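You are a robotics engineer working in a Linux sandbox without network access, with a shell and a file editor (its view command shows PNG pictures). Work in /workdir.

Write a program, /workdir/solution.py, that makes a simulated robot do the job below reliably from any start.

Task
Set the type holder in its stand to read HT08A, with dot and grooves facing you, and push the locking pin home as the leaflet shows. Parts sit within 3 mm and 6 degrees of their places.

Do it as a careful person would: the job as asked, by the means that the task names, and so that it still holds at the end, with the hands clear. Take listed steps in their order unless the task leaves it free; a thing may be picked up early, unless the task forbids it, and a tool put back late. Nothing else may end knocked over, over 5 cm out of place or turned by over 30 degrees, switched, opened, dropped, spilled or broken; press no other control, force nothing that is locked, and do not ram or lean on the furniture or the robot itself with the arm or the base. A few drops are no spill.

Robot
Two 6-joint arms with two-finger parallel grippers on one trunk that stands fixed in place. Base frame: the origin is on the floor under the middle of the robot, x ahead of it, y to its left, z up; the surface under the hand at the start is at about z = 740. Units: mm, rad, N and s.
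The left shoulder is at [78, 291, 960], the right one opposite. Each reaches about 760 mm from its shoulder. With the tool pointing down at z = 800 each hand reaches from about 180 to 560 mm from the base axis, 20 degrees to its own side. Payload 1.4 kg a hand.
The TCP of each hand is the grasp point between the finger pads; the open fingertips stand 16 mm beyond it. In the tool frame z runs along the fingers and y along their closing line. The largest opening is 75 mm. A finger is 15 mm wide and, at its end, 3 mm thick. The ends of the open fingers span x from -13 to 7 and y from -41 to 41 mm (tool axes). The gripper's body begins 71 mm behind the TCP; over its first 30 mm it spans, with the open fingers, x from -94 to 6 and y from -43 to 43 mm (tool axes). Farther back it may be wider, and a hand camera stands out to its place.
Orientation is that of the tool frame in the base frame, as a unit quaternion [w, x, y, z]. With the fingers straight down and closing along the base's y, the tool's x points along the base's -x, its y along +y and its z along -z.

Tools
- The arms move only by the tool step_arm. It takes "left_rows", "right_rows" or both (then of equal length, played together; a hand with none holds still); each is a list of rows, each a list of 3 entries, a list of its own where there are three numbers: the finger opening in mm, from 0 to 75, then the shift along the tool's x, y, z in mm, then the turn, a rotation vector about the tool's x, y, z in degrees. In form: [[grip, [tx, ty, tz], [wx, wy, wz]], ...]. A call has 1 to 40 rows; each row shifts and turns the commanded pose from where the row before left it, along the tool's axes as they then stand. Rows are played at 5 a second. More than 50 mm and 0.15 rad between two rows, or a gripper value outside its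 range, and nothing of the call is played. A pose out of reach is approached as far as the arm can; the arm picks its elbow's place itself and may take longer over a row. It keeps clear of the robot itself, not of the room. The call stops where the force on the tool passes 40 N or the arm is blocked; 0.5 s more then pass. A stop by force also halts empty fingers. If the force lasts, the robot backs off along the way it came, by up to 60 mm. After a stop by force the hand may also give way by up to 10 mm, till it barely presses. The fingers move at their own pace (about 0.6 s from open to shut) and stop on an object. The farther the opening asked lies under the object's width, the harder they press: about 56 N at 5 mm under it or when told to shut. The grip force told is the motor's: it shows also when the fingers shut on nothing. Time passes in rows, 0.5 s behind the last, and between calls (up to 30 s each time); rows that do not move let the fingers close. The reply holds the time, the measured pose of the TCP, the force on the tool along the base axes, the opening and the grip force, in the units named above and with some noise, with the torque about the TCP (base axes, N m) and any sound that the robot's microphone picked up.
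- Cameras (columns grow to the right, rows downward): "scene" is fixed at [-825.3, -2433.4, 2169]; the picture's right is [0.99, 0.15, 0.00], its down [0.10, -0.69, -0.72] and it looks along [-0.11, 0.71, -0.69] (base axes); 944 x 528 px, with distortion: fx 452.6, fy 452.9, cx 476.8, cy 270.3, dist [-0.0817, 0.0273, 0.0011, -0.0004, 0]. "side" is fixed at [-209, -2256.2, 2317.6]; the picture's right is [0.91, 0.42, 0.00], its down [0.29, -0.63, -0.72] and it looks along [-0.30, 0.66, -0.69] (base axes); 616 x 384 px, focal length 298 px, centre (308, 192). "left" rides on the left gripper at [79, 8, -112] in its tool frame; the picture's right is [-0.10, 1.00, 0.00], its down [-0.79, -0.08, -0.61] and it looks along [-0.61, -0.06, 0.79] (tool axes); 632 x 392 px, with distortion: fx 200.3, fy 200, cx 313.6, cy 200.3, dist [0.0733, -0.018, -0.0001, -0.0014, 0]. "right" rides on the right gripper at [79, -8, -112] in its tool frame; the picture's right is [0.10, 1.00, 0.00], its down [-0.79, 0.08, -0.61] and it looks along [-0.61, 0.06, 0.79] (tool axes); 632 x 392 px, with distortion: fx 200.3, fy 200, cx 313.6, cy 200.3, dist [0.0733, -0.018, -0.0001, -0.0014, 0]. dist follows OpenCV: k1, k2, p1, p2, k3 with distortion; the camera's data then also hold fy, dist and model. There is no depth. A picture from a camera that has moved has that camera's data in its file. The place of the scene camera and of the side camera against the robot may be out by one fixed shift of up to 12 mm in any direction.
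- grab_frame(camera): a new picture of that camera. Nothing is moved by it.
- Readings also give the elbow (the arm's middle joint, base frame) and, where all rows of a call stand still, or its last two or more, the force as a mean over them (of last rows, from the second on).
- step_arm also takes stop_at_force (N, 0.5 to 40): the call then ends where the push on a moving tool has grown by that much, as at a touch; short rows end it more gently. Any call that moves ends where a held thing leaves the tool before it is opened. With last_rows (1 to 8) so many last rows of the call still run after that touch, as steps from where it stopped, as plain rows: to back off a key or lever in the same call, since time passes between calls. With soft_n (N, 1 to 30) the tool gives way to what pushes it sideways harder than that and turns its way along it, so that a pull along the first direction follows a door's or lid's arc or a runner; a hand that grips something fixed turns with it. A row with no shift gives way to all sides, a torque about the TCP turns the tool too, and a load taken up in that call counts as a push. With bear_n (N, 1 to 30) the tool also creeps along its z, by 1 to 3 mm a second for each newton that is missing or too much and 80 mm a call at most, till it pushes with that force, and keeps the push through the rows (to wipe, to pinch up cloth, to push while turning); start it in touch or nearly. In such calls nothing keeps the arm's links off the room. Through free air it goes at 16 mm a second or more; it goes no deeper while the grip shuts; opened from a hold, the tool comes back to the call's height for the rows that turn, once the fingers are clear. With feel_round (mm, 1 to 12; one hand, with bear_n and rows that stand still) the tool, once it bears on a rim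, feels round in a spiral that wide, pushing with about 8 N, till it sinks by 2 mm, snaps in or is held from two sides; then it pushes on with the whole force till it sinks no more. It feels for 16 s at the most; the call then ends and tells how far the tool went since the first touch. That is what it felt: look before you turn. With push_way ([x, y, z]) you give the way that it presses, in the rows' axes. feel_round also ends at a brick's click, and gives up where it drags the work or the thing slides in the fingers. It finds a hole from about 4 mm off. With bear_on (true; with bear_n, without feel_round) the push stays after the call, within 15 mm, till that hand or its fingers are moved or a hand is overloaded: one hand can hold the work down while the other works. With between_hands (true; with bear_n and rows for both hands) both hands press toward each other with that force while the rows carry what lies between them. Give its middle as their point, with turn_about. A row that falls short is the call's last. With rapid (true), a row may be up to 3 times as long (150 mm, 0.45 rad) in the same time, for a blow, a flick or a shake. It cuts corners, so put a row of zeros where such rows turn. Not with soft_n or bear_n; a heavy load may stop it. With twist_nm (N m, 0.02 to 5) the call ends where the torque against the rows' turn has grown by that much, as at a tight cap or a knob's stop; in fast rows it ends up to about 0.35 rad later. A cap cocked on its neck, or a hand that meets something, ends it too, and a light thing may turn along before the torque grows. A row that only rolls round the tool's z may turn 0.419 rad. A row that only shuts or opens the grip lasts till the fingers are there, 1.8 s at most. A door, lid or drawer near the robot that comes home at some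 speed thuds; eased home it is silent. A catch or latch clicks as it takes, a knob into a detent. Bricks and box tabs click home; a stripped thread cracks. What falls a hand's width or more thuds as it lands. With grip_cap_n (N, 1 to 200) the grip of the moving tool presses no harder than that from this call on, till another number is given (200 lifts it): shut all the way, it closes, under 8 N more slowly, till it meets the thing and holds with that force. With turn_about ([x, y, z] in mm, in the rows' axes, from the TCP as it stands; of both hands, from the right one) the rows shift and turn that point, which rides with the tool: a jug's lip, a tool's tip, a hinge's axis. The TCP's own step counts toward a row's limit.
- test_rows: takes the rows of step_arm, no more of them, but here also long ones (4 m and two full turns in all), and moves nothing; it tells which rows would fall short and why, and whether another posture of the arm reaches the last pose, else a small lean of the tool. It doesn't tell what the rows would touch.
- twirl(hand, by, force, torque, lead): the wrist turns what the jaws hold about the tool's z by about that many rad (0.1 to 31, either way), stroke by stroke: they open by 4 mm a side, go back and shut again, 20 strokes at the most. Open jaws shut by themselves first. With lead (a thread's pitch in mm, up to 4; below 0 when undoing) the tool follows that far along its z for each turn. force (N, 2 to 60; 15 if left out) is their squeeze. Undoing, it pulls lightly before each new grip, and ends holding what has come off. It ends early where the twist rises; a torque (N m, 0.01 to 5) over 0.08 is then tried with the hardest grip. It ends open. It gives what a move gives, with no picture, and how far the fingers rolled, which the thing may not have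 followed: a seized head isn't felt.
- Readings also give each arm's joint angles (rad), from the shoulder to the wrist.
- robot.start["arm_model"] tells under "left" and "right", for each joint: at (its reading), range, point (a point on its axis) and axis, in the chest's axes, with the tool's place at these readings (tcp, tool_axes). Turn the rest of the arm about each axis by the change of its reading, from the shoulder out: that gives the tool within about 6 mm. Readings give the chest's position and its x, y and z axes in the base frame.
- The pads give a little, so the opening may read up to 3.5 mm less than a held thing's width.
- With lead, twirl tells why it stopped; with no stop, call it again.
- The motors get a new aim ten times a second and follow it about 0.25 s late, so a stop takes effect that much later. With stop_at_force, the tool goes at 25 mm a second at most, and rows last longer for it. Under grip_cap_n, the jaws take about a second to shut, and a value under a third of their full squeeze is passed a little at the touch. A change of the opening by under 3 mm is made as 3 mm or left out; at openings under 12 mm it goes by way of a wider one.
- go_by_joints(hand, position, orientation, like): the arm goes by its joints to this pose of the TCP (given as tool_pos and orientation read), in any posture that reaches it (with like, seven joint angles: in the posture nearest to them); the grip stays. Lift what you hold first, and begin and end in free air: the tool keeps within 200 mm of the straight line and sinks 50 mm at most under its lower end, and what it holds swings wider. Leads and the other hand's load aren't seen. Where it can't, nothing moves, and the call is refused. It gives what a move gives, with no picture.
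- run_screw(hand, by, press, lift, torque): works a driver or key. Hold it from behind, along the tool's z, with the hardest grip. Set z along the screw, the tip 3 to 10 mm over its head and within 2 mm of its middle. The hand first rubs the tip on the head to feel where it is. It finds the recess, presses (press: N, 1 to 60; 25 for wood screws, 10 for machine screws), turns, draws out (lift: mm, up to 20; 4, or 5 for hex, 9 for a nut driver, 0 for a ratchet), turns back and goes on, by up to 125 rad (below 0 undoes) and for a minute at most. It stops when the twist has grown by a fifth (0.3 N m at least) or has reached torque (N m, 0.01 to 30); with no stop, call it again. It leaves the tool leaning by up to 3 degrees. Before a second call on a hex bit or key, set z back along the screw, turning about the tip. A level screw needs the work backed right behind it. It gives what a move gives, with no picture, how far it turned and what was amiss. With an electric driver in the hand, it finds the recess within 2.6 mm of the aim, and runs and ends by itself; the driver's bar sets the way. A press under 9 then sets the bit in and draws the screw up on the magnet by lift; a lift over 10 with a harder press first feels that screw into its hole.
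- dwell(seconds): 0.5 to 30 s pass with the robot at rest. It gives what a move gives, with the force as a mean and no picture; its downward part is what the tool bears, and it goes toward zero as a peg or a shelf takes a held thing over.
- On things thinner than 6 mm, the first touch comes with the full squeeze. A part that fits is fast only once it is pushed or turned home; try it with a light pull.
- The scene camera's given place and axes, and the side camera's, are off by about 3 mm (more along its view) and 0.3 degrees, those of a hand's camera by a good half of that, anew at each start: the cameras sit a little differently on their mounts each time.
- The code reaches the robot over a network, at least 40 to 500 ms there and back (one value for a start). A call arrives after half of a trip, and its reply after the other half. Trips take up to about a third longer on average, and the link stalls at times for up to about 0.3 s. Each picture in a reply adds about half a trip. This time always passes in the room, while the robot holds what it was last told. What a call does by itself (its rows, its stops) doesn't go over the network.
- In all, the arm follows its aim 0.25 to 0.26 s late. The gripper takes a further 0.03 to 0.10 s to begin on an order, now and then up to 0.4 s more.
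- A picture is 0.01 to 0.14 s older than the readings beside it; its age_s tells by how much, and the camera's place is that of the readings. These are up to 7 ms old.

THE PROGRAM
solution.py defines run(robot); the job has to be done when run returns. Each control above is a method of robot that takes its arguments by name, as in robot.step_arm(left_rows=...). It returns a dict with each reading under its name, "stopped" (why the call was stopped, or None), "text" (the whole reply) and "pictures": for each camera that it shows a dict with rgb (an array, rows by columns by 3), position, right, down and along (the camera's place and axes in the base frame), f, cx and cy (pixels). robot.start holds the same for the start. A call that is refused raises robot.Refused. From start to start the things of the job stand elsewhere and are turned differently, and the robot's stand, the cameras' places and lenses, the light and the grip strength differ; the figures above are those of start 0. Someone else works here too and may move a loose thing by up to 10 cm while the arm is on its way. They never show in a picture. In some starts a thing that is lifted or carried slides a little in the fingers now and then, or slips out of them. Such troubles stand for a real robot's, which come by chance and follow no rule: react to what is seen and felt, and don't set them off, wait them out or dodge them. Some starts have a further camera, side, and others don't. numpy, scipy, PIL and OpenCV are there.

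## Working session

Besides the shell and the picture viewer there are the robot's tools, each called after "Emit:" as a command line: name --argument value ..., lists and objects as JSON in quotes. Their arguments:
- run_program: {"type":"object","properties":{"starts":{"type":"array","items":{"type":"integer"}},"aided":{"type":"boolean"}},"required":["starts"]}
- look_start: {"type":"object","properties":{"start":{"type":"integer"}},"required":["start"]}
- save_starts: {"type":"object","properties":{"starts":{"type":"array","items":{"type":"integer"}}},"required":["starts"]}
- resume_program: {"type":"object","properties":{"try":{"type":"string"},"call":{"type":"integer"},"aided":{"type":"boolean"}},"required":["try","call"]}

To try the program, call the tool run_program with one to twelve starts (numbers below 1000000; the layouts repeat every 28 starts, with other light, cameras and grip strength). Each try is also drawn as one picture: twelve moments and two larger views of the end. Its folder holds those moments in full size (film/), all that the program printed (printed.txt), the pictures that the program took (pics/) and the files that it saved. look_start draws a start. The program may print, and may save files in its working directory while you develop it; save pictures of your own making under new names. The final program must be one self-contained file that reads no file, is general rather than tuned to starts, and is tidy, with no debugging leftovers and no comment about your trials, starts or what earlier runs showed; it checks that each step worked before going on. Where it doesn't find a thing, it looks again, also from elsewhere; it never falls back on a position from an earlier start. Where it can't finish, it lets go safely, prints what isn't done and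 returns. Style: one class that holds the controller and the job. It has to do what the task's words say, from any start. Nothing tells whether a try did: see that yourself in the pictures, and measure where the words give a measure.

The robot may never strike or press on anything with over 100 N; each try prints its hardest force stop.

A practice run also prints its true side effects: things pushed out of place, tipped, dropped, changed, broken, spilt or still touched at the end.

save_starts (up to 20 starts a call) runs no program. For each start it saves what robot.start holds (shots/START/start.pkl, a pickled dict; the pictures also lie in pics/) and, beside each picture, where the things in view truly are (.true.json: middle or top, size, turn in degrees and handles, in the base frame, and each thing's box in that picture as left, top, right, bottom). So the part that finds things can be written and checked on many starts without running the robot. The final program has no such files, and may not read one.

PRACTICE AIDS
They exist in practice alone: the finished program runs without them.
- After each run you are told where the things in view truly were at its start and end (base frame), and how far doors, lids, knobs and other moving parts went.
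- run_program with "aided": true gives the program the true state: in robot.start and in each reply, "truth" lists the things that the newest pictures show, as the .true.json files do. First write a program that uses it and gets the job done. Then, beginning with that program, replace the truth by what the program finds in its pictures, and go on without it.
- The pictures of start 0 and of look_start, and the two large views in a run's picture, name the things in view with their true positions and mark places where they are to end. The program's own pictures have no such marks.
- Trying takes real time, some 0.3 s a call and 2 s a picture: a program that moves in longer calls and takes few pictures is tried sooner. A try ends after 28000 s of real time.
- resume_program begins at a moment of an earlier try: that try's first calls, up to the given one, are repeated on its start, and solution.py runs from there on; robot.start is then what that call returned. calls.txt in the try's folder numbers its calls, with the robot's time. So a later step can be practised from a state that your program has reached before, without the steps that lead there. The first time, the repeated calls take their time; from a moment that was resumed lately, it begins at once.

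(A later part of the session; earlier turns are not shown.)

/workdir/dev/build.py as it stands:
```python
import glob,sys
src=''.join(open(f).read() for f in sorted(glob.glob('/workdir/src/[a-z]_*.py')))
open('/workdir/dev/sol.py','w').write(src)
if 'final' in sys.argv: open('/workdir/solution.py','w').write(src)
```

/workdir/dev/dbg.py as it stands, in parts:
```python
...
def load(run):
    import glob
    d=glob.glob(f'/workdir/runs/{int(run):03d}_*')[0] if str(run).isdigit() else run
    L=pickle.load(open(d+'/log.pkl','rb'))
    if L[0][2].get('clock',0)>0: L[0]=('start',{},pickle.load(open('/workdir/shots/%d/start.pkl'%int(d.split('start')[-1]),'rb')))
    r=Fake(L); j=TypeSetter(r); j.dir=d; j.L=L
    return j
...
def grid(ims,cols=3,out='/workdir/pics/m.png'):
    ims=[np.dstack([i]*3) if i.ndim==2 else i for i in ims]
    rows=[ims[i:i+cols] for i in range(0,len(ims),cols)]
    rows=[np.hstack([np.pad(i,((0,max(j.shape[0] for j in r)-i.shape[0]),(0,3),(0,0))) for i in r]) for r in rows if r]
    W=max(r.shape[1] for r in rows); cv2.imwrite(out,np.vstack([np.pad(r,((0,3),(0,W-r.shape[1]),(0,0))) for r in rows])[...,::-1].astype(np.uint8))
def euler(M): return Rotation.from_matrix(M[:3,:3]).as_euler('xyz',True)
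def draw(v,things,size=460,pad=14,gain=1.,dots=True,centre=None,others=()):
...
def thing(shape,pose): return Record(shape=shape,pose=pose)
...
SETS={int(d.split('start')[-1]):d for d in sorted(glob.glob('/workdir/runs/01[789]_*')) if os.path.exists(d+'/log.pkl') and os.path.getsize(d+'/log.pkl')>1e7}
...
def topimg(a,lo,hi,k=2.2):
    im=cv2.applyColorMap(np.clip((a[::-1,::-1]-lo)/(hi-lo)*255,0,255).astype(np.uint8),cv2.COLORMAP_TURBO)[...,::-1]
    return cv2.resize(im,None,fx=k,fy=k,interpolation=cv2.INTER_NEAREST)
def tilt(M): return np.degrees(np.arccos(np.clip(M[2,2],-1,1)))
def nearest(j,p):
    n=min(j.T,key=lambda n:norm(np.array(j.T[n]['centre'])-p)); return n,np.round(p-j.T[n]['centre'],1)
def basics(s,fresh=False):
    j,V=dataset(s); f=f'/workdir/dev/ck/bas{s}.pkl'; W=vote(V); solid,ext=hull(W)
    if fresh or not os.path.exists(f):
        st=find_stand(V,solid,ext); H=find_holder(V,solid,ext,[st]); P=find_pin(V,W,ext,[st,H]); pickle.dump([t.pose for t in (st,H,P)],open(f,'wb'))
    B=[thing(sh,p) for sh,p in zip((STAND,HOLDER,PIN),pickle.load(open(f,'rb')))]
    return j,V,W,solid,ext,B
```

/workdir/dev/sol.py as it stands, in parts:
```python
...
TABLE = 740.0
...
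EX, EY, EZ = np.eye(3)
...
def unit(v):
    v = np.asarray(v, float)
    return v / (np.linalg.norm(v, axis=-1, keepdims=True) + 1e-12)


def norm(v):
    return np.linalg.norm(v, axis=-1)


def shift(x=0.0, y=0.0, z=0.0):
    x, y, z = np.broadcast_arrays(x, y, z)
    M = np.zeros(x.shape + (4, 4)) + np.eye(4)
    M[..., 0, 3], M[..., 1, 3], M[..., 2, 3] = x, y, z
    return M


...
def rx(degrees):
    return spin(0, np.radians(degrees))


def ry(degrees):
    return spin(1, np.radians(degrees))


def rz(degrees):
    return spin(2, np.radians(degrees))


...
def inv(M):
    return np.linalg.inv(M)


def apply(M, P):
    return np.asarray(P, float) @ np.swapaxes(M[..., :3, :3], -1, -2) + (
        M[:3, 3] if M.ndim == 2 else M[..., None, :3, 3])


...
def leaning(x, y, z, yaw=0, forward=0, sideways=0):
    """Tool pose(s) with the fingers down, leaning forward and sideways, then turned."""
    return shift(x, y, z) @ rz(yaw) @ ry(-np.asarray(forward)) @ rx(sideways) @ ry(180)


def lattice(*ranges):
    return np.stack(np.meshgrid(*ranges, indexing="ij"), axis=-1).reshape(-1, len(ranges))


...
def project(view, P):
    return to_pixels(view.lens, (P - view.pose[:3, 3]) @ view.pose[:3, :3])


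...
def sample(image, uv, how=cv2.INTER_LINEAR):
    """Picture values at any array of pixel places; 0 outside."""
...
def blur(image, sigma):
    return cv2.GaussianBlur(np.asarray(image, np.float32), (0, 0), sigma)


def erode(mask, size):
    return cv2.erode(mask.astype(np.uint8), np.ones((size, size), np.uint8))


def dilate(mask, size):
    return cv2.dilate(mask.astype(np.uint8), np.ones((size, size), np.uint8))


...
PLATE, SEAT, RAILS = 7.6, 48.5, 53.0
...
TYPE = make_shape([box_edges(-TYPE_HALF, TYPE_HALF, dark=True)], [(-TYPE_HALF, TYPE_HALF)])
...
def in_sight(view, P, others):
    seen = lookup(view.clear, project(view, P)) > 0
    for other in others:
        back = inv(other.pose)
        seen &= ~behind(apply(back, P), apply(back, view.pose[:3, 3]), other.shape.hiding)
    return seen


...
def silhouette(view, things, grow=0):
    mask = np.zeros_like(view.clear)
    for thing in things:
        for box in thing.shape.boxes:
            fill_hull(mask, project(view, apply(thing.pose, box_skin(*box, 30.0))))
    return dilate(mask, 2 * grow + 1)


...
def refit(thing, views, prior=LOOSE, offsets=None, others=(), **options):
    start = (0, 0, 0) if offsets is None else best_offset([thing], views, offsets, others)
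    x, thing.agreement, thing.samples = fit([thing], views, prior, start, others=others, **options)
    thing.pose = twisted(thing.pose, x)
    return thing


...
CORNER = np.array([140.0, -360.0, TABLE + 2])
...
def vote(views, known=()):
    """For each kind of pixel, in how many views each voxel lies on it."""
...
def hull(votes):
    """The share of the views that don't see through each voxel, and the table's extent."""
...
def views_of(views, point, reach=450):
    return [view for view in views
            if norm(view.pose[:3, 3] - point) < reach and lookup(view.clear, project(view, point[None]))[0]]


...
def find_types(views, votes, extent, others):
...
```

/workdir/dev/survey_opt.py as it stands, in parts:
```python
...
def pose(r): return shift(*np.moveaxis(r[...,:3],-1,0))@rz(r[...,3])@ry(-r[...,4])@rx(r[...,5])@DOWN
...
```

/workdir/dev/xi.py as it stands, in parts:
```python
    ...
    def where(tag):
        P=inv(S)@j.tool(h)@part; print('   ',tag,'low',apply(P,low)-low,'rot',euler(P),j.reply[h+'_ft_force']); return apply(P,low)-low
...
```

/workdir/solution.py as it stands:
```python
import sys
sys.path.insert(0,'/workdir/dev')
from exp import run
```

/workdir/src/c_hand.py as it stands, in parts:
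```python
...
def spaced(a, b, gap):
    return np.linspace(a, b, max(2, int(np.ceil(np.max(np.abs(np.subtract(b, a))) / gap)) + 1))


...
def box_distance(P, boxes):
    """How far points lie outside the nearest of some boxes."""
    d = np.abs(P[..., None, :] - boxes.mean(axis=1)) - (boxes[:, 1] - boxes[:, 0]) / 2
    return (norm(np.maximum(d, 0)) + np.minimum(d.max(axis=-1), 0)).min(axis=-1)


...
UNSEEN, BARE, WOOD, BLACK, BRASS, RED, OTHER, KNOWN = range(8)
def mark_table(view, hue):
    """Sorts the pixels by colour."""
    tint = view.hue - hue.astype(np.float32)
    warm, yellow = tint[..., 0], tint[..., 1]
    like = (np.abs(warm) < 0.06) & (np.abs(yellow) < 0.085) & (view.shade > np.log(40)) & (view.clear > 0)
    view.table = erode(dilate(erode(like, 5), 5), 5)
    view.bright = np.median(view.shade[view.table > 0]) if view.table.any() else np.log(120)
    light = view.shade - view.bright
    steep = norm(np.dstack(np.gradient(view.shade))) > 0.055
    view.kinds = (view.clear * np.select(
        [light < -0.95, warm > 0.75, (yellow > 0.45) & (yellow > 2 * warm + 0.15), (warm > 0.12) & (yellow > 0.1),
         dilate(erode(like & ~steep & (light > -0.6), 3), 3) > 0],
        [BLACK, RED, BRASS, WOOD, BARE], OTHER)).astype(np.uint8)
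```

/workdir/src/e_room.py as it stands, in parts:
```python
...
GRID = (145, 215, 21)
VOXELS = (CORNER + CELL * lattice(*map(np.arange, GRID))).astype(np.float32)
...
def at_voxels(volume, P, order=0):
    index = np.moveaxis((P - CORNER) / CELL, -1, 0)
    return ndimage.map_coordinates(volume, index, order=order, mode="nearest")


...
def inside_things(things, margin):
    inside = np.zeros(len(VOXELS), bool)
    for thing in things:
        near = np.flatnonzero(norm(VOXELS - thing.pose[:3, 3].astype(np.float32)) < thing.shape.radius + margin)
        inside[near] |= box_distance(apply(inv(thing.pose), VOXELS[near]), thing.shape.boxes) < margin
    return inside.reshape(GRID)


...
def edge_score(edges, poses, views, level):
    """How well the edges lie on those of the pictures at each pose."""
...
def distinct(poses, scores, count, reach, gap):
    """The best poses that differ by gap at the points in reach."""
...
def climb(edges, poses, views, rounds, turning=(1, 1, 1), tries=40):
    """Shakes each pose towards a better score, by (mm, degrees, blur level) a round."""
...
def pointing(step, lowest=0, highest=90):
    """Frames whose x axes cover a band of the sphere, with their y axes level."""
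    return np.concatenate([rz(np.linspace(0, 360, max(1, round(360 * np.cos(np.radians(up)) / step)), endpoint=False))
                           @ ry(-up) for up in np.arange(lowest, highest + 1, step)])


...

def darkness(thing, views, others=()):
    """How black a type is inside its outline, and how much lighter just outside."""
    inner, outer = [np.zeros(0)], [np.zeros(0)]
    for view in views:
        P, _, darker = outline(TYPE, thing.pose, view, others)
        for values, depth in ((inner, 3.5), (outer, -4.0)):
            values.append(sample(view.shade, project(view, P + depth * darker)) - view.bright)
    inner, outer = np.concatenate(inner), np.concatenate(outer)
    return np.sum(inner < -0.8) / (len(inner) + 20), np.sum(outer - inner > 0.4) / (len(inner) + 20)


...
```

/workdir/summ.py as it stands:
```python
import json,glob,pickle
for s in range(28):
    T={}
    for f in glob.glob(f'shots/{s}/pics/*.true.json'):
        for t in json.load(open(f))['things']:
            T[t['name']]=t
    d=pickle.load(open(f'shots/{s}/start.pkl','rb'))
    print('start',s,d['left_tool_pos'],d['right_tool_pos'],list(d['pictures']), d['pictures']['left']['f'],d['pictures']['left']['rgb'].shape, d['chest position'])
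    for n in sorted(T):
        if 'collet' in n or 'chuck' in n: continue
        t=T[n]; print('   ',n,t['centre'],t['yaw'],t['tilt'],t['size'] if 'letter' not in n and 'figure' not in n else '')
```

```bash
cd /workdir; python3 summ.py | head -60; cat dev/tmp3.py; ls runs pics | head -80
```

```text
start 0 [298.6, 154.4, 977.8] [318.3, -103.1, 978.6] ['scene', 'right', 'left', 'side'] 200.3 (392, 632, 3) [-0.1, -0.1, 960.0]
    figure eight type [448.0, -76.0, 761.0] -37.0 0 
    figure zero type [478.0, 304.0, 761.0] -77.0 0 
    letter a type [449.0, 29.0, 761.0] -125.0 0 
    letter h type [608.0, 45.0, 761.0] -44.0 0 
    letter m type [413.0, 123.0, 767.0] -90.0 0 
    letter t type [473.0, 182.0, 761.0] 168.0 0 
    letter v type [367.0, 169.0, 767.0] -90.0 0 
    letter x type [367.0, 77.0, 767.0] -90.0 0 
    locking pin [393.0, -143.0, 745.0] -24.0 15 [108.0, 14.0, 14.0]
    pin rest [369.0, -63.0, 752.0] -59.0 0 [80.0, 40.0, 24.0]
    type block [390.0, 100.0, 748.0] -90.0 0 [176.0, 84.0, 16.0]
    type holder [586.0, -46.0, 773.0] 29.0 0 [94.0, 27.0, 67.0]
start 1 [309.6, 131.3, 978.1] [309.8, -129.2, 978.3] ['scene', 'right', 'left', 'side'] 200.3 (392, 632, 3) [-0.1, -0.1, 960.2]
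    figure eight type [428.0, -54.0, 761.0] -32.0 0 
    figure zero type [302.0, -23.0, 761.0] 29.0 0 
    letter a type [475.0, 285.0, 761.0] -26.0 0 
    letter h type [523.0, 308.0, 761.0] 107.0 0 
    letter m type [363.0, 123.0, 767.0] -90.0 0 
    letter t type [363.0, -197.0, 761.0] -42.0 0 
    letter v type [317.0, 169.0, 767.0] -90.0 0 
    letter x type [317.0, 77.0, 767.0] -90.0 0 
    locking pin [446.0, -173.0, 745.0] 122.0 75 [108.0, 14.0, 14.0]
    pin rest [350.0, -95.0, 752.0] -90.0 0 [80.0, 40.0, 24.0]
    type block [340.0, 100.0, 748.0] -90.0 0 [176.0, 84.0, 16.0]
    type holder [499.0, -6.0, 781.0] -123.0 0 [94.0, 27.0, 67.0]
start 2 [323.1, 228.7, 1006.7] [277.2, -434.5, 976.8] ['scene', 'right', 'left', 'side'] 200.3 (392, 632, 3) [0.1, -0.2, 960.1]
    figure eight type [427.0, 322.0, 761.0] 86.0 0 
    figure zero type [345.0, 25.0, 761.0] -19.0 0 
    holder block [500.0, 250.0, 759.0] -90.0 0 [68.0, 68.0, 38.0]
    knurled nut [320.0, -425.0, 752.0] -90.0 0 [50.0, 50.0, 24.0]
    letter a type [579.0, 93.0, 761.0] -157.0 0 
    letter h type [412.0, -34.0, 761.0] -109.0 0 
    letter m type [363.0, 173.0, 767.0] -90.0 0 
    letter t type [476.0, 355.0, 761.0] -162.0 0 
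    letter v type [317.0, 219.0, 767.0] -90.0 0 
    letter x type [317.0, 127.0, 767.0] -90.0 0 
    locking pin [542.0, -121.0, 745.0] 169.0 15 [108.0, 14.0, 14.0]
    type block [340.0, 150.0, 748.0] -90.0 0 [176.0, 84.0, 16.0]
    type holder [479.0, 191.0, 773.0] 12.0 0 [94.0, 27.0, 67.0]
start 3 [293.4, 162.6, 1010.5] [265.3, -451.3, 1016.1] ['scene', 'right', 'left', 'side'] 200.3 (392, 632, 3) [0.1, -0.2, 959.8]
    figure eight type [425.0, 176.0, 761.0] -149.0 0 
    figure zero type [311.0, -4.0, 761.0] -44.0 0 
    knurled nut [320.0, -475.0, 752.0] -90.0 0 [50.0, 50.0, 24.0]
    letter a type [237.0, 75.0, 761.0] -122.0 0 
    letter h type [467.0, -162.0, 761.0] -128.0 0 
    letter m type [363.0, 123.0, 767.0] -90.0 0 
    letter t type [411.0, 254.0, 761.0] -173.0 0 
    letter v type [317.0, 169.0, 767.0] -90.0 0 
    letter x type [317.0, 77.0, 767.0] -90.0 0 
    locking pin [413.0, -54.0, 745.0] 121.0 15 [108.0, 14.0, 14.0]
    type block [340.0, 100.0, 748.0] -90.0 0 [176.0, 84.0, 16.0]
    type holder [529.0, -64.0, 753.0] -164.0 90 [94.0, 27.0, 67.0]
start 4 [283.9, 178.0, 999.6] [263.4, -76.3, 978.1] ['scene', 'right', 'left', 'side'] 200.3 (392, 632, 3) [-0.1, 0.1, 960.0]
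    figure eight type [408.0, 163.0, 761.0] -159.0 0 
    figure zero type [248.0, -54.0, 761.0] 136.0 0 
    holder block [500.0, 201.0, 759.0] -91.0 0 [68.0, 68.0, 38.0]
    letter a type [367.0, 309.0, 761.0] 154.0 0 
    letter h type [402.0, 39.0, 761.0] 37.0 0 
    letter m type [363.0, 123.0, 767.0] -90.0 0 
from dbg import *
acc={}
g=np.arange(-9,9,.1)+.05; gz=np.arange(-23,23,.1)+.05
for s in (7,20,25,3,14,8):
    j,V,W,solid,ext,B=basics(s); F=[T for T in find_types(V,W,ext,B) if T.agreement>.55]
    for T in F:
        n=min('HT08AVMX',key=lambda n:norm(np.array(j.T[n]['centre'])-T.pose[:3,3])); t=j.T[n]
        if norm(t['centre']-T.pose[:3,3])>22 or t['tilt'] or (n in 'VMX' and t['centre'][2]!=767): continue
        yaw=t['yaw']+euler(B[0].pose)[2]+90
        T.pose=shift(*T.pose[:2,3],t['centre'][2]+.2)@rz(yaw); vs=views_of(V,T.pose[:3,3],300)
        refit(T,vs,spread((2,2,.1),(.1,.1,.5)),reaches=(2,1.5,1.5))
        for v0 in vs:
            U=thing(TYPE,T.pose.copy()); refit(U,[v0],spread((1,1,.1),(.1,.1,.1)),reaches=(2,1.5,1.5),wobble=.01)
            for face,P,nrm in (('top',np.stack(np.broadcast_arrays(g[None],-g[:,None],21.5),-1),EZ),('front',np.stack(np.broadcast_arrays(g[None],-7.,-gz[:,None]),-1),-EY)):
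                Q=apply(U.pose,P.reshape(-1,3)); d=v0.pose[:3,3]-Q.mean(0); c=unit(d)@(U.pose[:3,:3]@nrm)
                if c<.45 or not in_sight(v0,Q[::997],B).all(): continue
                im=sample(v0.rgb.astype(np.float32).mean(2),project(v0,Q),cv2.INTER_CUBIC).reshape(P.shape[:2])
                acc.setdefault((n,face),[]).append((c/norm(d)*(1.4 if v0.grain<0 else 1)*np.abs(np.diff(im/im.max(),2,axis=1)).mean()**1,im))
pickle.dump(acc,open('ck/glyphs.pkl','wb'))
rows=[]
for face in ('top','front'):
    for n in 'HT08AVMX':
        L=sorted(acc.get((n,face),[]),key=lambda a:-a[0])[:4]; im=np.mean([a[1]/a[1][30:-30,30:-30].max() for a in L],0) if L else np.zeros((180,180))
        im=np.dstack([np.clip(im*255,0,255)]*3); im[10::20,10::20]=(255,0,0); im[11::20,10::20]=(255,0,0); im[10::20,11::20]=(255,0,0); rows.append(im)
grid(rows,8)
pics:
m.png
m1.png
m2.png

runs:
003_start2
004_start2
005_start2
006_start2
007_start2
008_start2
009_start2
010_start11
011_start11
012_start11
013_start11
014_start11
015_start11
016_start11
017_start4
017_start7
018_start14
018_start20
018_start25
018_start3
018_start5
018_start6
018_start8
018_start9Traceback (most recent call last):
  File "/workdir/summ.py", line 8, in <module>
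    print('start',s,d['left_tool_pos'],d['right_tool_pos'],list(d['pictures']), d['pictures']['left']['f'],d['pictures']['left']['rgb'].shape, d['chest position'])
    ~~~~~^^^^^^^^^^^^^^^^^^^^^^^^^^^^^^^^^^^^^^^^^^^^^^^^^^^^^^^^^^^^^^^^^^^^^^^^^^^^^^^^^^^^^^^^^^^^^^^^^^^^^^^^^^^^^^^^^^^^^^^^^^^^^^^^^^^^^^^^^^^^^^^^^^^^^^^^^^
BrokenPipeError: [Errno 32] Broken pipe
```

View /workdir/start0/pics/000_left.png

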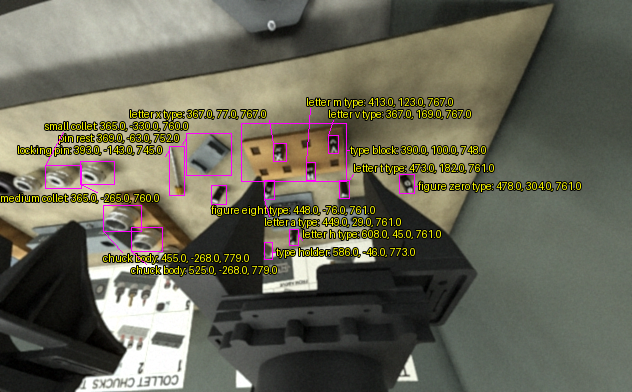

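```bash
cd /workdir; cat > src/f_read.py <<'EOF'


# ---------------------------------------------------------------- reading the types

WORD = "HT08A"


def oval(y, wide, high):
    angles = np.linspace(0, 2 * np.pi, 17)
    return list(zip(wide * np.cos(angles), y + high * np.sin(angles)))


STROKES = {"H": [[(-3.2, -4.4), (-3.2, 4.4)], [(3.2, -4.4), (3.2, 4.4)], [(-3.2, 0), (3.2, 0)]],
           "T": [[(-3.5, 4.3), (3.5, 4.3)], [(0, 4.3), (0, -4.4)]],
           "0": [oval(0, 2.8, 4.4)],
           "8": [oval(2.3, 2.2, 2.1), oval(-2.1, 2.6, 2.3)],
           "A": [[(-4.1, -4.3), (0, 4.5), (4.1, -4.3)], [(-2.7, -1.5), (2.7, -1.5)]],
           "V": [[(-3.7, 4.5), (0, -4.4), (3.7, 4.5)]],
           "M": [[(-3.8, -4.4), (-3.8, 4.4), (0, -0.5), (3.8, 4.4), (3.8, -4.4)]],
           "X": [[(-3.9, -4.4), (3.9, 4.4)], [(-3.9, 4.4), (3.9, -4.4)]]}
LETTERS = "".join(STROKES)
TYPE_TURNS = (rx((0, 180))[:, None] @ rz((0, 90, 180, 270))).reshape(-1, 4, 4)
LETTER_FACES = (shift(z=21.5), shift(0, -7, 8) @ rx(90))
FACE = lattice(*[np.arange(-12, 12) + 0.5] * 2, [0]).reshape(24, 24, 3) * 0.8


def face_patterns():
    """The spectra of the letters and of what lies beyond each side of their face."""
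    patterns = []
    for strokes in STROKES.values():
        ink = np.vstack([spaced(a, b, 0.3) for stroke in strokes for a, b in zip(stroke, stroke[1:])])
        patterns.append(np.clip(0.5 + (1.05 - cKDTree(ink).query(FACE[..., :2])[0]) / 0.8, 0, 1))
    patterns += [np.clip(0.5 + (side * FACE[..., k] - 7) / 0.8, 0, 1) for k in (0, 1) for side in (-1, 1)]
    return np.fft.rfft2(np.pad(patterns, ((0, 0), (8, 8), (8, 8)), mode="edge"))


PATTERNS = face_patterns()


def read_face(view, face, others):
    """Evidence for each letter on a face, against its being blank."""
    corners = apply(face, lattice((-5, 5), (-5, 5), [0.5]))
    if unit(view.pose[:3, 3] - face[:3, 3]) @ face[:3, 2] < 0.25 or not in_sight(view, corners, others).all():
        return np.zeros(len(LETTERS))
    uv = project(view, apply(face, FACE))
    J = np.stack([uv[13, 12] - uv[12, 12], uv[12, 13] - uv[12, 12]], axis=1)
    waves = np.stack(np.meshgrid(np.fft.fftfreq(40), np.fft.rfftfreq(40), indexing="ij"), axis=-1)
    fading = np.exp(-0.5 * (2 * np.pi * 0.75 * norm(waves @ np.linalg.inv(J))) ** 2)
    patterns = np.fft.irfft2(PATTERNS * fading)[:, 12:28, 12:28].reshape(len(PATTERNS), -1)
    nudges = lattice(*[np.arange(-3, 4) * 0.4] * 2)
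    seen = sample(view.grey, uv[4:20, 4:20].reshape(-1, 2) + nudges[:, None], cv2.INTER_CUBIC)
    plain = np.linalg.qr(np.c_[patterns[len(LETTERS):].T, np.ones(256)])[0]
    letters, seen = (A - A @ plain @ plain.T for A in (patterns[:len(LETTERS)], seen))
    overlap, power = seen @ letters.T, np.sum(letters ** 2, axis=1)
    contrast = np.maximum(overlap / power, 0.3)
    total = np.sum(seen ** 2, axis=1, keepdims=True) + 256 * 0.02 ** 2
    left = 1 - (2 * contrast * overlap - contrast ** 2 * power) / total
    details = min(256 * abs(np.linalg.det(J)), 200) / 15
    return np.max(-details * np.log(left) - 0.6 * norm(nudges)[:, None] ** 2, axis=0)


def read_type(thing, views, others=()):
    """Names a type and turns its pose so that its letters are on top and in front."""
    evidence = np.array([sum(read_face(view, thing.pose @ turn @ face, others) for view in views for face in LETTER_FACES)
                         for turn in TYPE_TURNS]).reshape(len(TYPE_TURNS), -1)
    turn, letter = np.unravel_index(evidence.argmax(), evidence.shape)
    thing.pose, thing.name, thing.evidence = thing.pose @ TYPE_TURNS[turn], LETTERS[letter], evidence.max()
    thing.lead = np.diff(np.sort(evidence.ravel())[-2:]).sum()
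    return evidence
EOF
python3 - <<'EOF'
import re
p='/workdir/src/c_hand.py'; s=open(p).read()
s=s.replace("    light = view.shade - view.bright\n","    view.grey = view.rgb.mean(axis=2, dtype=np.float32) / np.float32(np.exp(view.bright))\n    light = view.shade - view.bright\n")
open(p,'w').write(s)
EOF
python3 dev/build.py; cat > dev/tmp3.py <<'EOF'
from dbg import *
for s in (list(map(int,sys.argv[1:])) or SETS):
    j,V,W,solid,ext,B=basics(s); f=f'ck/types{s}.pkl'
    if not os.path.exists(f): pickle.dump([(T.pose,T.agreement) for T in find_types(V,W,ext,B)],open(f,'wb'))
    F=[Record(shape=TYPE,pose=p,agreement=a) for p,a in pickle.load(open(f,'rb'))]
    off=np.median([nearest(j,T.pose[:3,3])[1] for T in F[:5]],0); t=time.time(); out=[]; bad=[]
    for T in F:
        if T.agreement<.3: continue
        vs=views_of(V,T.pose[:3,3]); E=read_type(T,vs,B+[o for o in F if o is not T and o.agreement>.55])
        n,d=nearest(j,T.pose[:3,3]-off); m=np.sort(E.max(0))
        if norm(d)<12 and len(n)==1:
            dy=(euler(T.pose)[2]-j.T[n]['yaw']+180)%360-180
            out.append(f"{n}{'=' if n==T.name else '!'+T.name} e{T.evidence:.0f} l{T.lead:.0f}/{m[-1]-m[-2]:.0f}"+(f" dy{dy:.0f} t{tilt(T.pose):.0f}/{j.T[n]['tilt']}" if abs(dy)>6 or abs(tilt(T.pose)-j.T[n]['tilt'])>4 else ''))
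        else: bad.append(round(T.evidence))
    print(s,round(time.time()-t,1),' | '.join(out),'\n    false',bad)
EOF
cd dev; python3 tmp3.py
```

```text
4 0.6 A= e134 l65/65 | 0= e127 l14/49 | 8= e141 l42/84 | T= e208 l173/173 | V= e210 l99/99 | H= e73 l14/34 | X= e133 l34/101 | M= e138 l80/80 | A= e130 l62/62 | V= e9 l7/7 dy-5 t5/0 
    false [0, 0]
7 0.9 V= e89 l64/64 | T= e137 l122/122 | M= e96 l61/61 | X= e127 l47/93 | 8= e97 l39/56 | 0= e87 l2/33 | A= e117 l31/31 
    false [1, 0, 0, 0, 0, 0, 2, 0, 0, -2, 0, 0, 4, 0, 0, 2, 1, 0]
14 1.0 H= e102 l33/61 | 8= e40 l10/24 | T= e121 l98/98 | X= e124 l38/101 | V= e205 l132/132 | A= e50 l21/21 dy-11 t59/63 | M= e136 l80/80 | 0= e10 l3/3 dy-37 t90/90 | H= e117 l34/69 | H= e105 l34/66 | A!T e9 l5/5 dy9 t57/63 | A!M e0 l0/0 dy17 t74/63 | V!T e7 l4/4 dy-3 t9/0 | 8= e5 l1/1 dy39 t5/0 
    false [0, 0, 0, 0, 0, 0]
20 1.0 H= e74 l12/32 | V= e140 l107/107 | T= e147 l124/124 | X= e76 l32/62 | 8= e71 l11/44 | A= e141 l47/47 | M= e15 l8/8 | 0= e82 l4/26 | M= e2 l1/2 dy-1 t100/90 | M!T e2 l0/0 dy81 t127/90 
    false [0, 2, 0, 0, 0, 0, 0, 0, 2, 0, 0, 1]
25 1.1 H= e102 l8/54 | T!H e0 l0/0 dy-79 t21/0 | A= e121 l52/52 | 8= e113 l40/70 | V= e189 l123/123 | 0= e76 l4/27 | M= e122 l82/82 | T!H e0 l0/0 dy73 t143/0 | X= e117 l15/92 | T= e102 l83/83 | T!H e0 l0/0 dy-6 t161/0 | V= e178 l118/118 
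    false [0, 0, 0, 2, 0, 0, 6, 0, 0, 0]
3 0.9 A= e76 l32/32 | T= e145 l125/125 | 8= e128 l49/75 | H= e206 l62/105 | 0= e96 l31/37 | X= e105 l39/82 | V= e175 l114/114 | M= e121 l76/76 | A= e74 l32/32 | A= e73 l34/34 | V!T e1 l1/1 dy163 t175/0 
    false [0, 0, 1, 1, 0]
6 0.5  
    false [90, 175, 66, 93, 76, 156, 104, 3, 0]
8 1.4 A= e184 l71/71 | V= e154 l108/108 | 0= e37 l10/14 dy-5 t11/0 | T= e15 l6/6 | H= e139 l22/63 | M= e130 l84/84 | X= e132 l19/100 | T= e129 l105/105 | 8!T e5 l4/4 dy94 t87/90 | T= e122 l97/97 | T= e108 l85/85 | T= e3 l3/3 dy10 t20/0 
    false [0, 0, 2, -1, 0, 0, 0, 0, 0, 0, 0, -1]
9 0.9 0= e128 l10/26 | A= e140 l68/68 | H= e116 l25/48 | 8= e147 l61/87 | T= e59 l46/46 | M= e135 l85/85 | V= e124 l53/53 | X= e94 l21/69 | T= e57 l45/45 | A= e167 l86/86 | A!H e0 l0/0 dy172 t156/0 
    false [0, -2, 0, 0, 0, 1]
```

```bash
cd /workdir/dev; cat > tmp4.py <<'EOF'
from dbg import *
ims=[]
for s,n in ((7,'H'),(8,'8'),(14,'0'),(14,'A'),(20,'M')):
    j,V,W,solid,ext,B=basics(s); t=j.T[n]; off=B[1].pose@[0,0,-33.5,1]; off=off[:3]-j.T['holder']['centre']; p=np.array(t['centre'])+off*[1,1,0]; print(s,n,t['centre'],t['yaw'],t['tilt'],off)
    vs=sorted(views_of(V,p),key=lambda v:norm(v.pose[:3,3]-p))[:7]
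    for v in vs: ims.append(draw(v,[thing(TYPE,shift(*p))],size=190,pad=22,dots=False,gain=1.2))
grid(ims,7)
EOF
python3 tmp4.py
```

```text
7 H [510.0, 181.0, 747.0] 88.0 90 [ 1.57 -4.94 -1.25]
8 8 [583.0, 167.0, 747.0] -179.0 90 [ 7.61 -1.97 -0.38]
14 0 [467.0, -35.0, 747.0] 81.0 90 [-2.37 -3.32 -2.02]
14 A [399.0, 73.0, 758.0] 57.0 63 [-2.37 -3.32 -2.02]
20 M [337.0, 174.0, 763.0] -91.0 90 [-4.4  13.15 -0.41]
```

View /workdir/pics/m.png

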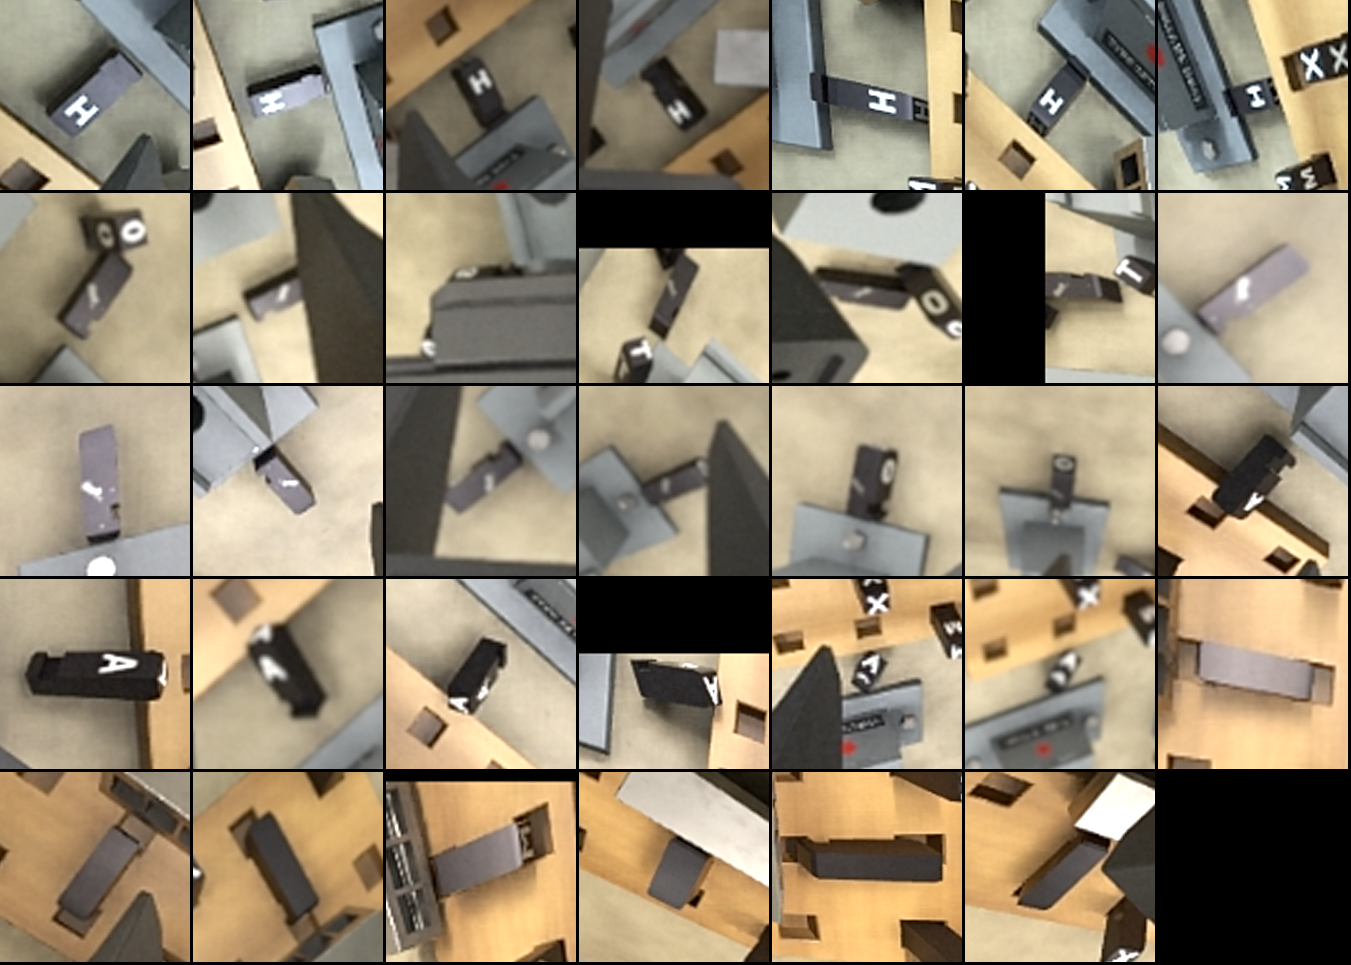

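```bash
cd /workdir/dev; cat > tmp4.py <<'EOF'
from dbg import *
import matplotlib
EOF
python3 tmp4.py 2>&1 | tail -1; cat > tmp4.py <<'EOF'
from dbg import *
ims=[]
for s in (7,8,14,20,4,9):
    j,V,W,solid,ext,B=basics(s)
    F=[Record(shape=TYPE,pose=p,agreement=a) for p,a in pickle.load(open(f'ck/types{s}.pkl','rb')) if a>.55]
    im=np.zeros((300,300,3),np.float32)
    for v in V:
        hue=j.arms[v.hand].hue; t=v.hue-hue; light=v.shade-v.bright
        flat=(norm(np.dstack(np.gradient(v.shade)))<.04)&(v.clear>0)&(light>-1.2)
        sel=[erode(silhouette(v,F),3)>0,(erode(silhouette(v,B[1:2]),5)>0)&(silhouette(v,F)==0),(erode(silhouette(v,B[:1]),5)>0)&(silhouette(v,F)==0)]
        for c,m in enumerate(sel):
            p=t[m&flat]; x=np.clip((p[:,0]+.4)/.8*300,0,299).astype(int); y=np.clip((.3-p[:,1])/.8*300,0,299).astype(int); np.add.at(im[...,c],(y,x),1)
    im=blur(im,1.5); im=255*np.sqrt(im/im.max((0,1))); im[int(.3/.8*300)]=90; im[:,150]=90; im[::75//2*2+1//2,::37]=255; ims.append(im); print(s,[a.hue for a in j.arms.values()])
grid(ims,3)
EOF
python3 tmp4.py
```

```text
ModuleNotFoundError: No module named 'matplotlib'
7 [array([-0.02,  0.13], dtype=float32), array([0.09, 0.22], dtype=float32)]
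8 [array([0.09, 0.24], dtype=float32), array([0.1 , 0.26], dtype=float32)]
14 [array([0.09, 0.18], dtype=float32), array([0.09, 0.22], dtype=float32)]
20 [array([0.12, 0.27], dtype=float32), array([0.09, 0.27], dtype=float32)]
4 [array([0.12, 0.22], dtype=float32), array([0.1 , 0.25], dtype=float32)]
9 [array([0.14, 0.23], dtype=float32), array([0.14, 0.25], dtype=float32)]
```

View /workdir/pics/m.png

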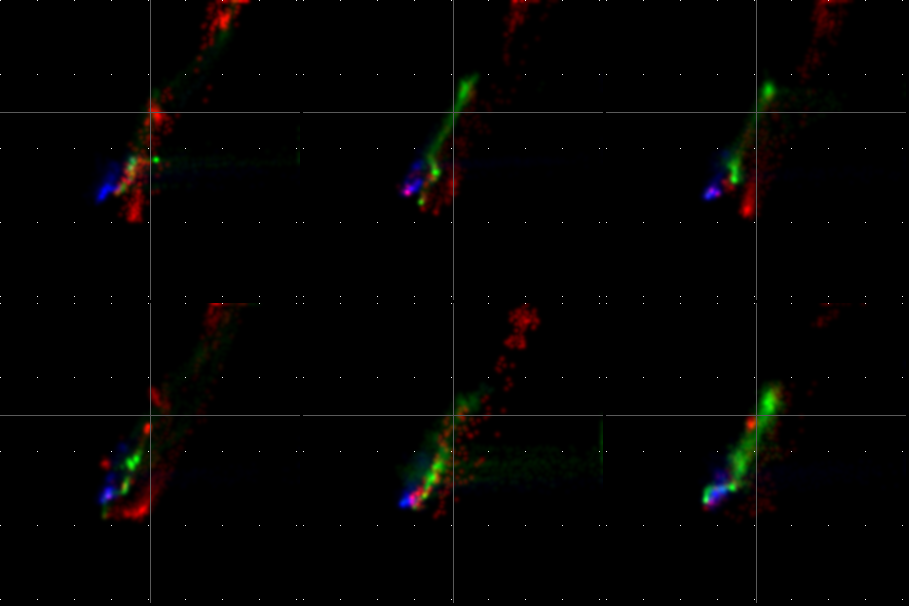

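```bash
cd /workdir; python3 - <<'EOF'
p='/workdir/src/c_hand.py'; s=open(p).read()
s=s.replace("""    view.kinds = (view.clear * np.select(
        [light < -0.95, warm > 0.75,""","""    gloss = (yellow < -0.1) & (warm - 0.4 * yellow > 0.045) & (warm < 0.08) & (light < 0)
    black = erode(dilate(view.clear * ((light < -0.95) | (erode(gloss, 2) > 0)), 5), 5)
    view.kinds = (view.clear * np.select(
        [black > 0, warm > 0.75,""")
open(p,'w').write(s)
p='/workdir/src/e_room.py'; s=open(p).read()
s=s[:s.index("\n\ndef darkness")]
open(p,'w').write(s)
open('/workdir/src/f_read.py','a').write('''

def type_poses(seed, black, views):
    """Likely poses of a type that covers the seed: standing, lying or leaning."""
    steps = np.arange(-3, 4) * 2.5
    spots, along = seed[:2] + lattice(steps, steps), shift(z=np.arange(-16, 17, 4))
    families = [(shift(*spots.T, TABLE + 21.5 + floor), range(0, 90, 15), 2) for floor in (0, PLATE)]
    families += [(shift(*spots[::2].T, TABLE + 7)[:, None, None] @ pointing(10, 0, 0)[:18, None] @ ry(90) @ along, [0], 3),
                 (shift(*(seed + lattice(*[steps[1:-1]] * 3)[::2]).T)[:, None, None] @ pointing(15)[:, None] @ ry(90) @ along,
                  range(0, 90, 30), 4)]
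    shell = np.array([(15 * np.cos(a), 15 * np.sin(a), z) for z in (-12, 0, 12) for a in np.arange(6) + 0.5])
    likely = []
    for poses, rolls, count in families:
        poses = poses.reshape(-1, 4, 4)
        line = apply(poses, np.outer(np.linspace(-17, 17, 5), EZ))
        fill = at_voxels(black, line, 1).mean(axis=1) - (line[..., 2].min(axis=1) < TABLE + 2)
        poses, fill = poses[np.argsort(-fill)[:1500]], np.sort(fill)[::-1][:1500]
        fill -= 0.4 * at_voxels(black, apply(poses, shell), 1).mean(axis=1)
        poses = distinct(poses, fill, 150 // len(rolls), np.outer((-20, 20), EZ), 3)
        poses = (poses[:, None] @ rz(rolls)).reshape(-1, 4, 4)
        likely.append(distinct(poses, edge_score(TYPE.edges[::4], poses, views, 1), count, TYPE.skin[::12], 14))
    poses, scores = climb(TYPE.edges[::3], np.concatenate(likely), views, [(1.2, 4, 1), (1, 3, 0), (0.6, 2, 0)], tries=25)
    return distinct(poses, scores, 3, np.outer((-20, 20), EZ), 4)


def find_types(views, votes, region, others, tries=26):
    """Everything in the region that may be a type, best first."""
    black = votes[BLACK] / (votes.sum(axis=0) + 0.5) * region * ~inside_things(others, 1)
    peaks, found = ndimage.gaussian_filter(black, 1), []
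    for _ in range(tries):
        if peaks.max() < 0.35:
            break
        seed = VOXELS[peaks.argmax()]
        peaks[(norm(VOXELS - seed) < 12).reshape(GRID)] = 0
        near, known = views_of(views, seed), [*others, *(thing for thing in found if thing.evidence > READABLE)]
        fits = [refit(Record(shape=TYPE, pose=pose), near, others=known, reaches=(3, 2, 1.5, 1.5))
                for pose in type_poses(seed, ndimage.gaussian_filter(black, 0.6), near)]
        for thing in fits:
            read_type(thing, near, known)
        found.append(max(fits, key=merit))
        peaks[inside_things(found[-1:], 6)] = 0
        black[inside_things(found[-1:], 2)] *= found[-1].evidence < READABLE
    found.sort(key=merit, reverse=True)
    return [thing for i, thing in enumerate(found) if all(overlap(thing, other) < 0.15 for other in found[:i])]


def merit(thing):
    return thing.evidence + 100 * thing.agreement


def overlap(thing, other):
    inner = lattice((-4, 4), (-4, 4), (-18, -9, 0, 9, 18))
    return np.mean(box_distance(apply(inv(other.pose) @ thing.pose, inner), other.shape.boxes) < 0)
''')
p='/workdir/src/f_read.py'; s=open(p).read()
s=s.replace('WORD = "HT08A"\n','WORD = "HT08A"\nREADABLE = 18\n')
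open(p,'w').write(s)
EOF
python3 dev/build.py; cat > dev/tmp3.py <<'EOF'
from dbg import *
for s in (list(map(int,sys.argv[1:])) or SETS):
    j,V,W,solid,ext,B=basics(s); t=time.time()
    region=(ext&(VOXELS[:,1].reshape(GRID)[...,0]>B[0].pose[1,3]-310))[...,None]
    F=find_types(V,W,region,B); pickle.dump(F,open(f'ck/types{s}.pkl','wb'))
    off=np.median([T.pose[:3,3]-j.T[T.name]['centre'] for T in F[:5]],0); out=[]; bad=[]; seen=set()
    for T in F:
        n,d=nearest(j,T.pose[:3,3]-off)
        if norm(d)<12 and len(n)==1:
            dy=(euler(T.pose)[2]-j.T[n]['yaw']+180)%360-180; seen.add(n)
            out.append(f"{n}{'=' if n==T.name else '!'+T.name} a{T.agreement:.2f} e{T.evidence:.0f} l{T.lead:.0f}"+(f" dy{dy:.0f} t{tilt(T.pose):.0f}/{j.T[n]['tilt']}" if abs(dy)>6 or abs(tilt(T.pose)-j.T[n]['tilt'])>4 else ''))
        else: bad.append((round(T.evidence),round(T.agreement*100)))
    print(s,round(time.time()-t,1),' | '.join(out),'\n    missing',set(LETTERS)-seen,'false',bad)
EOF
cd dev; python3 tmp3.py
```

```text
4 11.1 V= a0.55 e215 l97 | T= a0.56 e191 l160 | 0= a0.74 e127 l14 | A= a0.65 e133 l65 | 8= a0.58 e139 l39 | M= a0.53 e138 l74 | X= a0.58 e133 l34 | H= a0.63 e73 l14 
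    missing set() false [(2, 31), (4, 27), (0, 28), (2, 21), (0, 22), (-2, 20), (0, 18), (-1, 11), (1, 7)]
7 10.6 T= a0.80 e145 l128 | A= a0.69 e142 l47 | X= a0.61 e119 l43 | 8= a0.79 e98 l39 | M= a0.63 e101 l65 | 0= a0.78 e87 l3 | V= a0.63 e98 l70 | H= a0.68 e55 l10 
    missing set() false [(0, 49), (2, 39), (0, 39), (10, 27), (0, 35), (2, 32), (0, 33), (0, 28), (1, 23), (0, 23), (0, 16)]
14 11.0 V= a0.63 e205 l131 | X= a0.70 e129 l40 | M= a0.65 e131 l90 | T= a0.70 e118 l97 | H= a0.79 e108 l33 | A= a0.63 e71 l35 | 8= a0.72 e41 l9 | 0= a0.74 e10 l3 dy-29 t90/90 
    missing set() false [(0, 60), (3, 56), (2, 46), (1, 29), (0, 29), (0, 29), (0, 17), (-2, 14), (1, 5)]
20 12.0 T= a0.79 e152 l128 | A= a0.81 e149 l51 | V= a0.68 e142 l109 | X= a0.66 e99 l32 | 0= a0.73 e81 l3 | H= a0.82 e71 l12 | 8= a0.73 e72 l12 | M= a0.68 e15 l8 
    missing set() false [(3, 48), (1, 48), (0, 45), (0, 45), (0, 41), (4, 32), (-1, 36), (0, 34), (0, 31)]
25 11.1 V= a0.67 e189 l122 | A= a0.79 e130 l60 | M= a0.63 e135 l89 | 8= a0.81 e112 l40 | H= a0.77 e109 l23 | X= a0.63 e120 l16 | T= a0.58 e108 l87 | 0= a0.78 e78 l5 
    missing set() false [(0, 55), (7, 41), (0, 40), (0, 38), (1, 33), (0, 33), (0, 31), (0, 31), (3, 25), (1, 27)]
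3 10.2 H= a0.74 e230 l65 | V= a0.65 e173 l113 | T= a0.84 e152 l132 | 8= a0.70 e128 l49 | M= a0.64 e122 l78 | 0= a0.75 e97 l32 | X= a0.68 e100 l38 | A= a0.72 e74 l31 
    missing set() false [(0, 38), (0, 34), (0, 32), (0, 30), (0, 29), (0, 21), (0, 19), (2, 5)]
6 9.2 8= a0.67 e164 l38 | T= a0.67 e161 l130 | H= a0.56 e143 l44 | 0= a0.70 e108 l24 | V= a0.59 e108 l38 | X= a0.56 e93 l20 | M= a0.52 e72 l39 | A= a0.61 e0 l0 
    missing set() false [(0, 40), (0, 28), (0, 24), (4, 16), (0, 17), (0, 15), (3, 10), (0, 12), (0, 9), (2, 5)]
8 10.8 A= a0.75 e188 l78 | H= a0.84 e139 l22 | T= a0.69 e153 l127 | V= a0.63 e153 l107 | X= a0.62 e143 l21 | M= a0.57 e130 l79 | 0= a0.61 e42 l7 | 8!T a0.70 e4 l4 dy94 t87/90 
    missing set() false [(0, 40), (5, 28), (0, 32), (0, 30), (3, 26), (0, 27), (0, 18)]
9 10.9 A= a0.67 e162 l83 | 8= a0.67 e151 l62 | H= a0.79 e124 l28 | 0= a0.69 e130 l11 | M= a0.56 e131 l78 | V= a0.47 e132 l53 | X= a0.54 e109 l25 | T= a0.81 e59 l46 
    missing set() false [(0, 39), (-1, 37), (1, 33), (1, 28), (2, 25), (2, 25), (1, 24), (0, 25), (0, 23), (0, 12), (-1, 9)]
```

```bash
cd /workdir/dev; cat > tmp4.py <<'EOF'
from dbg import *
ims=[]
for s in (7,8,14,20,4,25):
    j,V,W,solid,ext,B=basics(s); F=[T for T in pickle.load(open(f'ck/types{s}.pkl','rb')) if T.evidence>18 or T.agreement>.6]
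    K=B+F; W=vote(V,K); solid,_=hull(W)
    occ=(solid>.83)
    h=np.argmax(np.concatenate([np.zeros(GRID[:2]+(1,)),np.cumsum(np.where(occ,1,-1.5),2)],2),2)*4.
    im=topimg(h,0,84,2.1); e=topimg(ext*1.,0,1,2.1)[...,0]<100
    im[e]//=2
    for T in K:
        for p in apply(T.pose,T.shape.skin): 
            a,b=((GRID[0]-.5-(p[0]-CORNER[0])/4)*2.1),((GRID[1]-.5-(p[1]-CORNER[1])/4)*2.1); im[int(a),int(b)]=255
    ims.append(im)
grid(ims,3)
EOF
python3 tmp4.py; cd ..; python3 - <<'EOF'
import cv2,glob,numpy as np
ims=[cv2.resize(cv2.imread(glob.glob(f'/workdir/shots/{s}/pics/*scene.png')[0])[0:230,330:780],None,fx=1.5,fy=1.5) for s in (0,7,8,14,20,25)]
cv2.imwrite('pics/m1.png',np.vstack([np.hstack(ims[i:i+2]) for i in (0,2,4)]))
EOF
```

```text
(no output)
```

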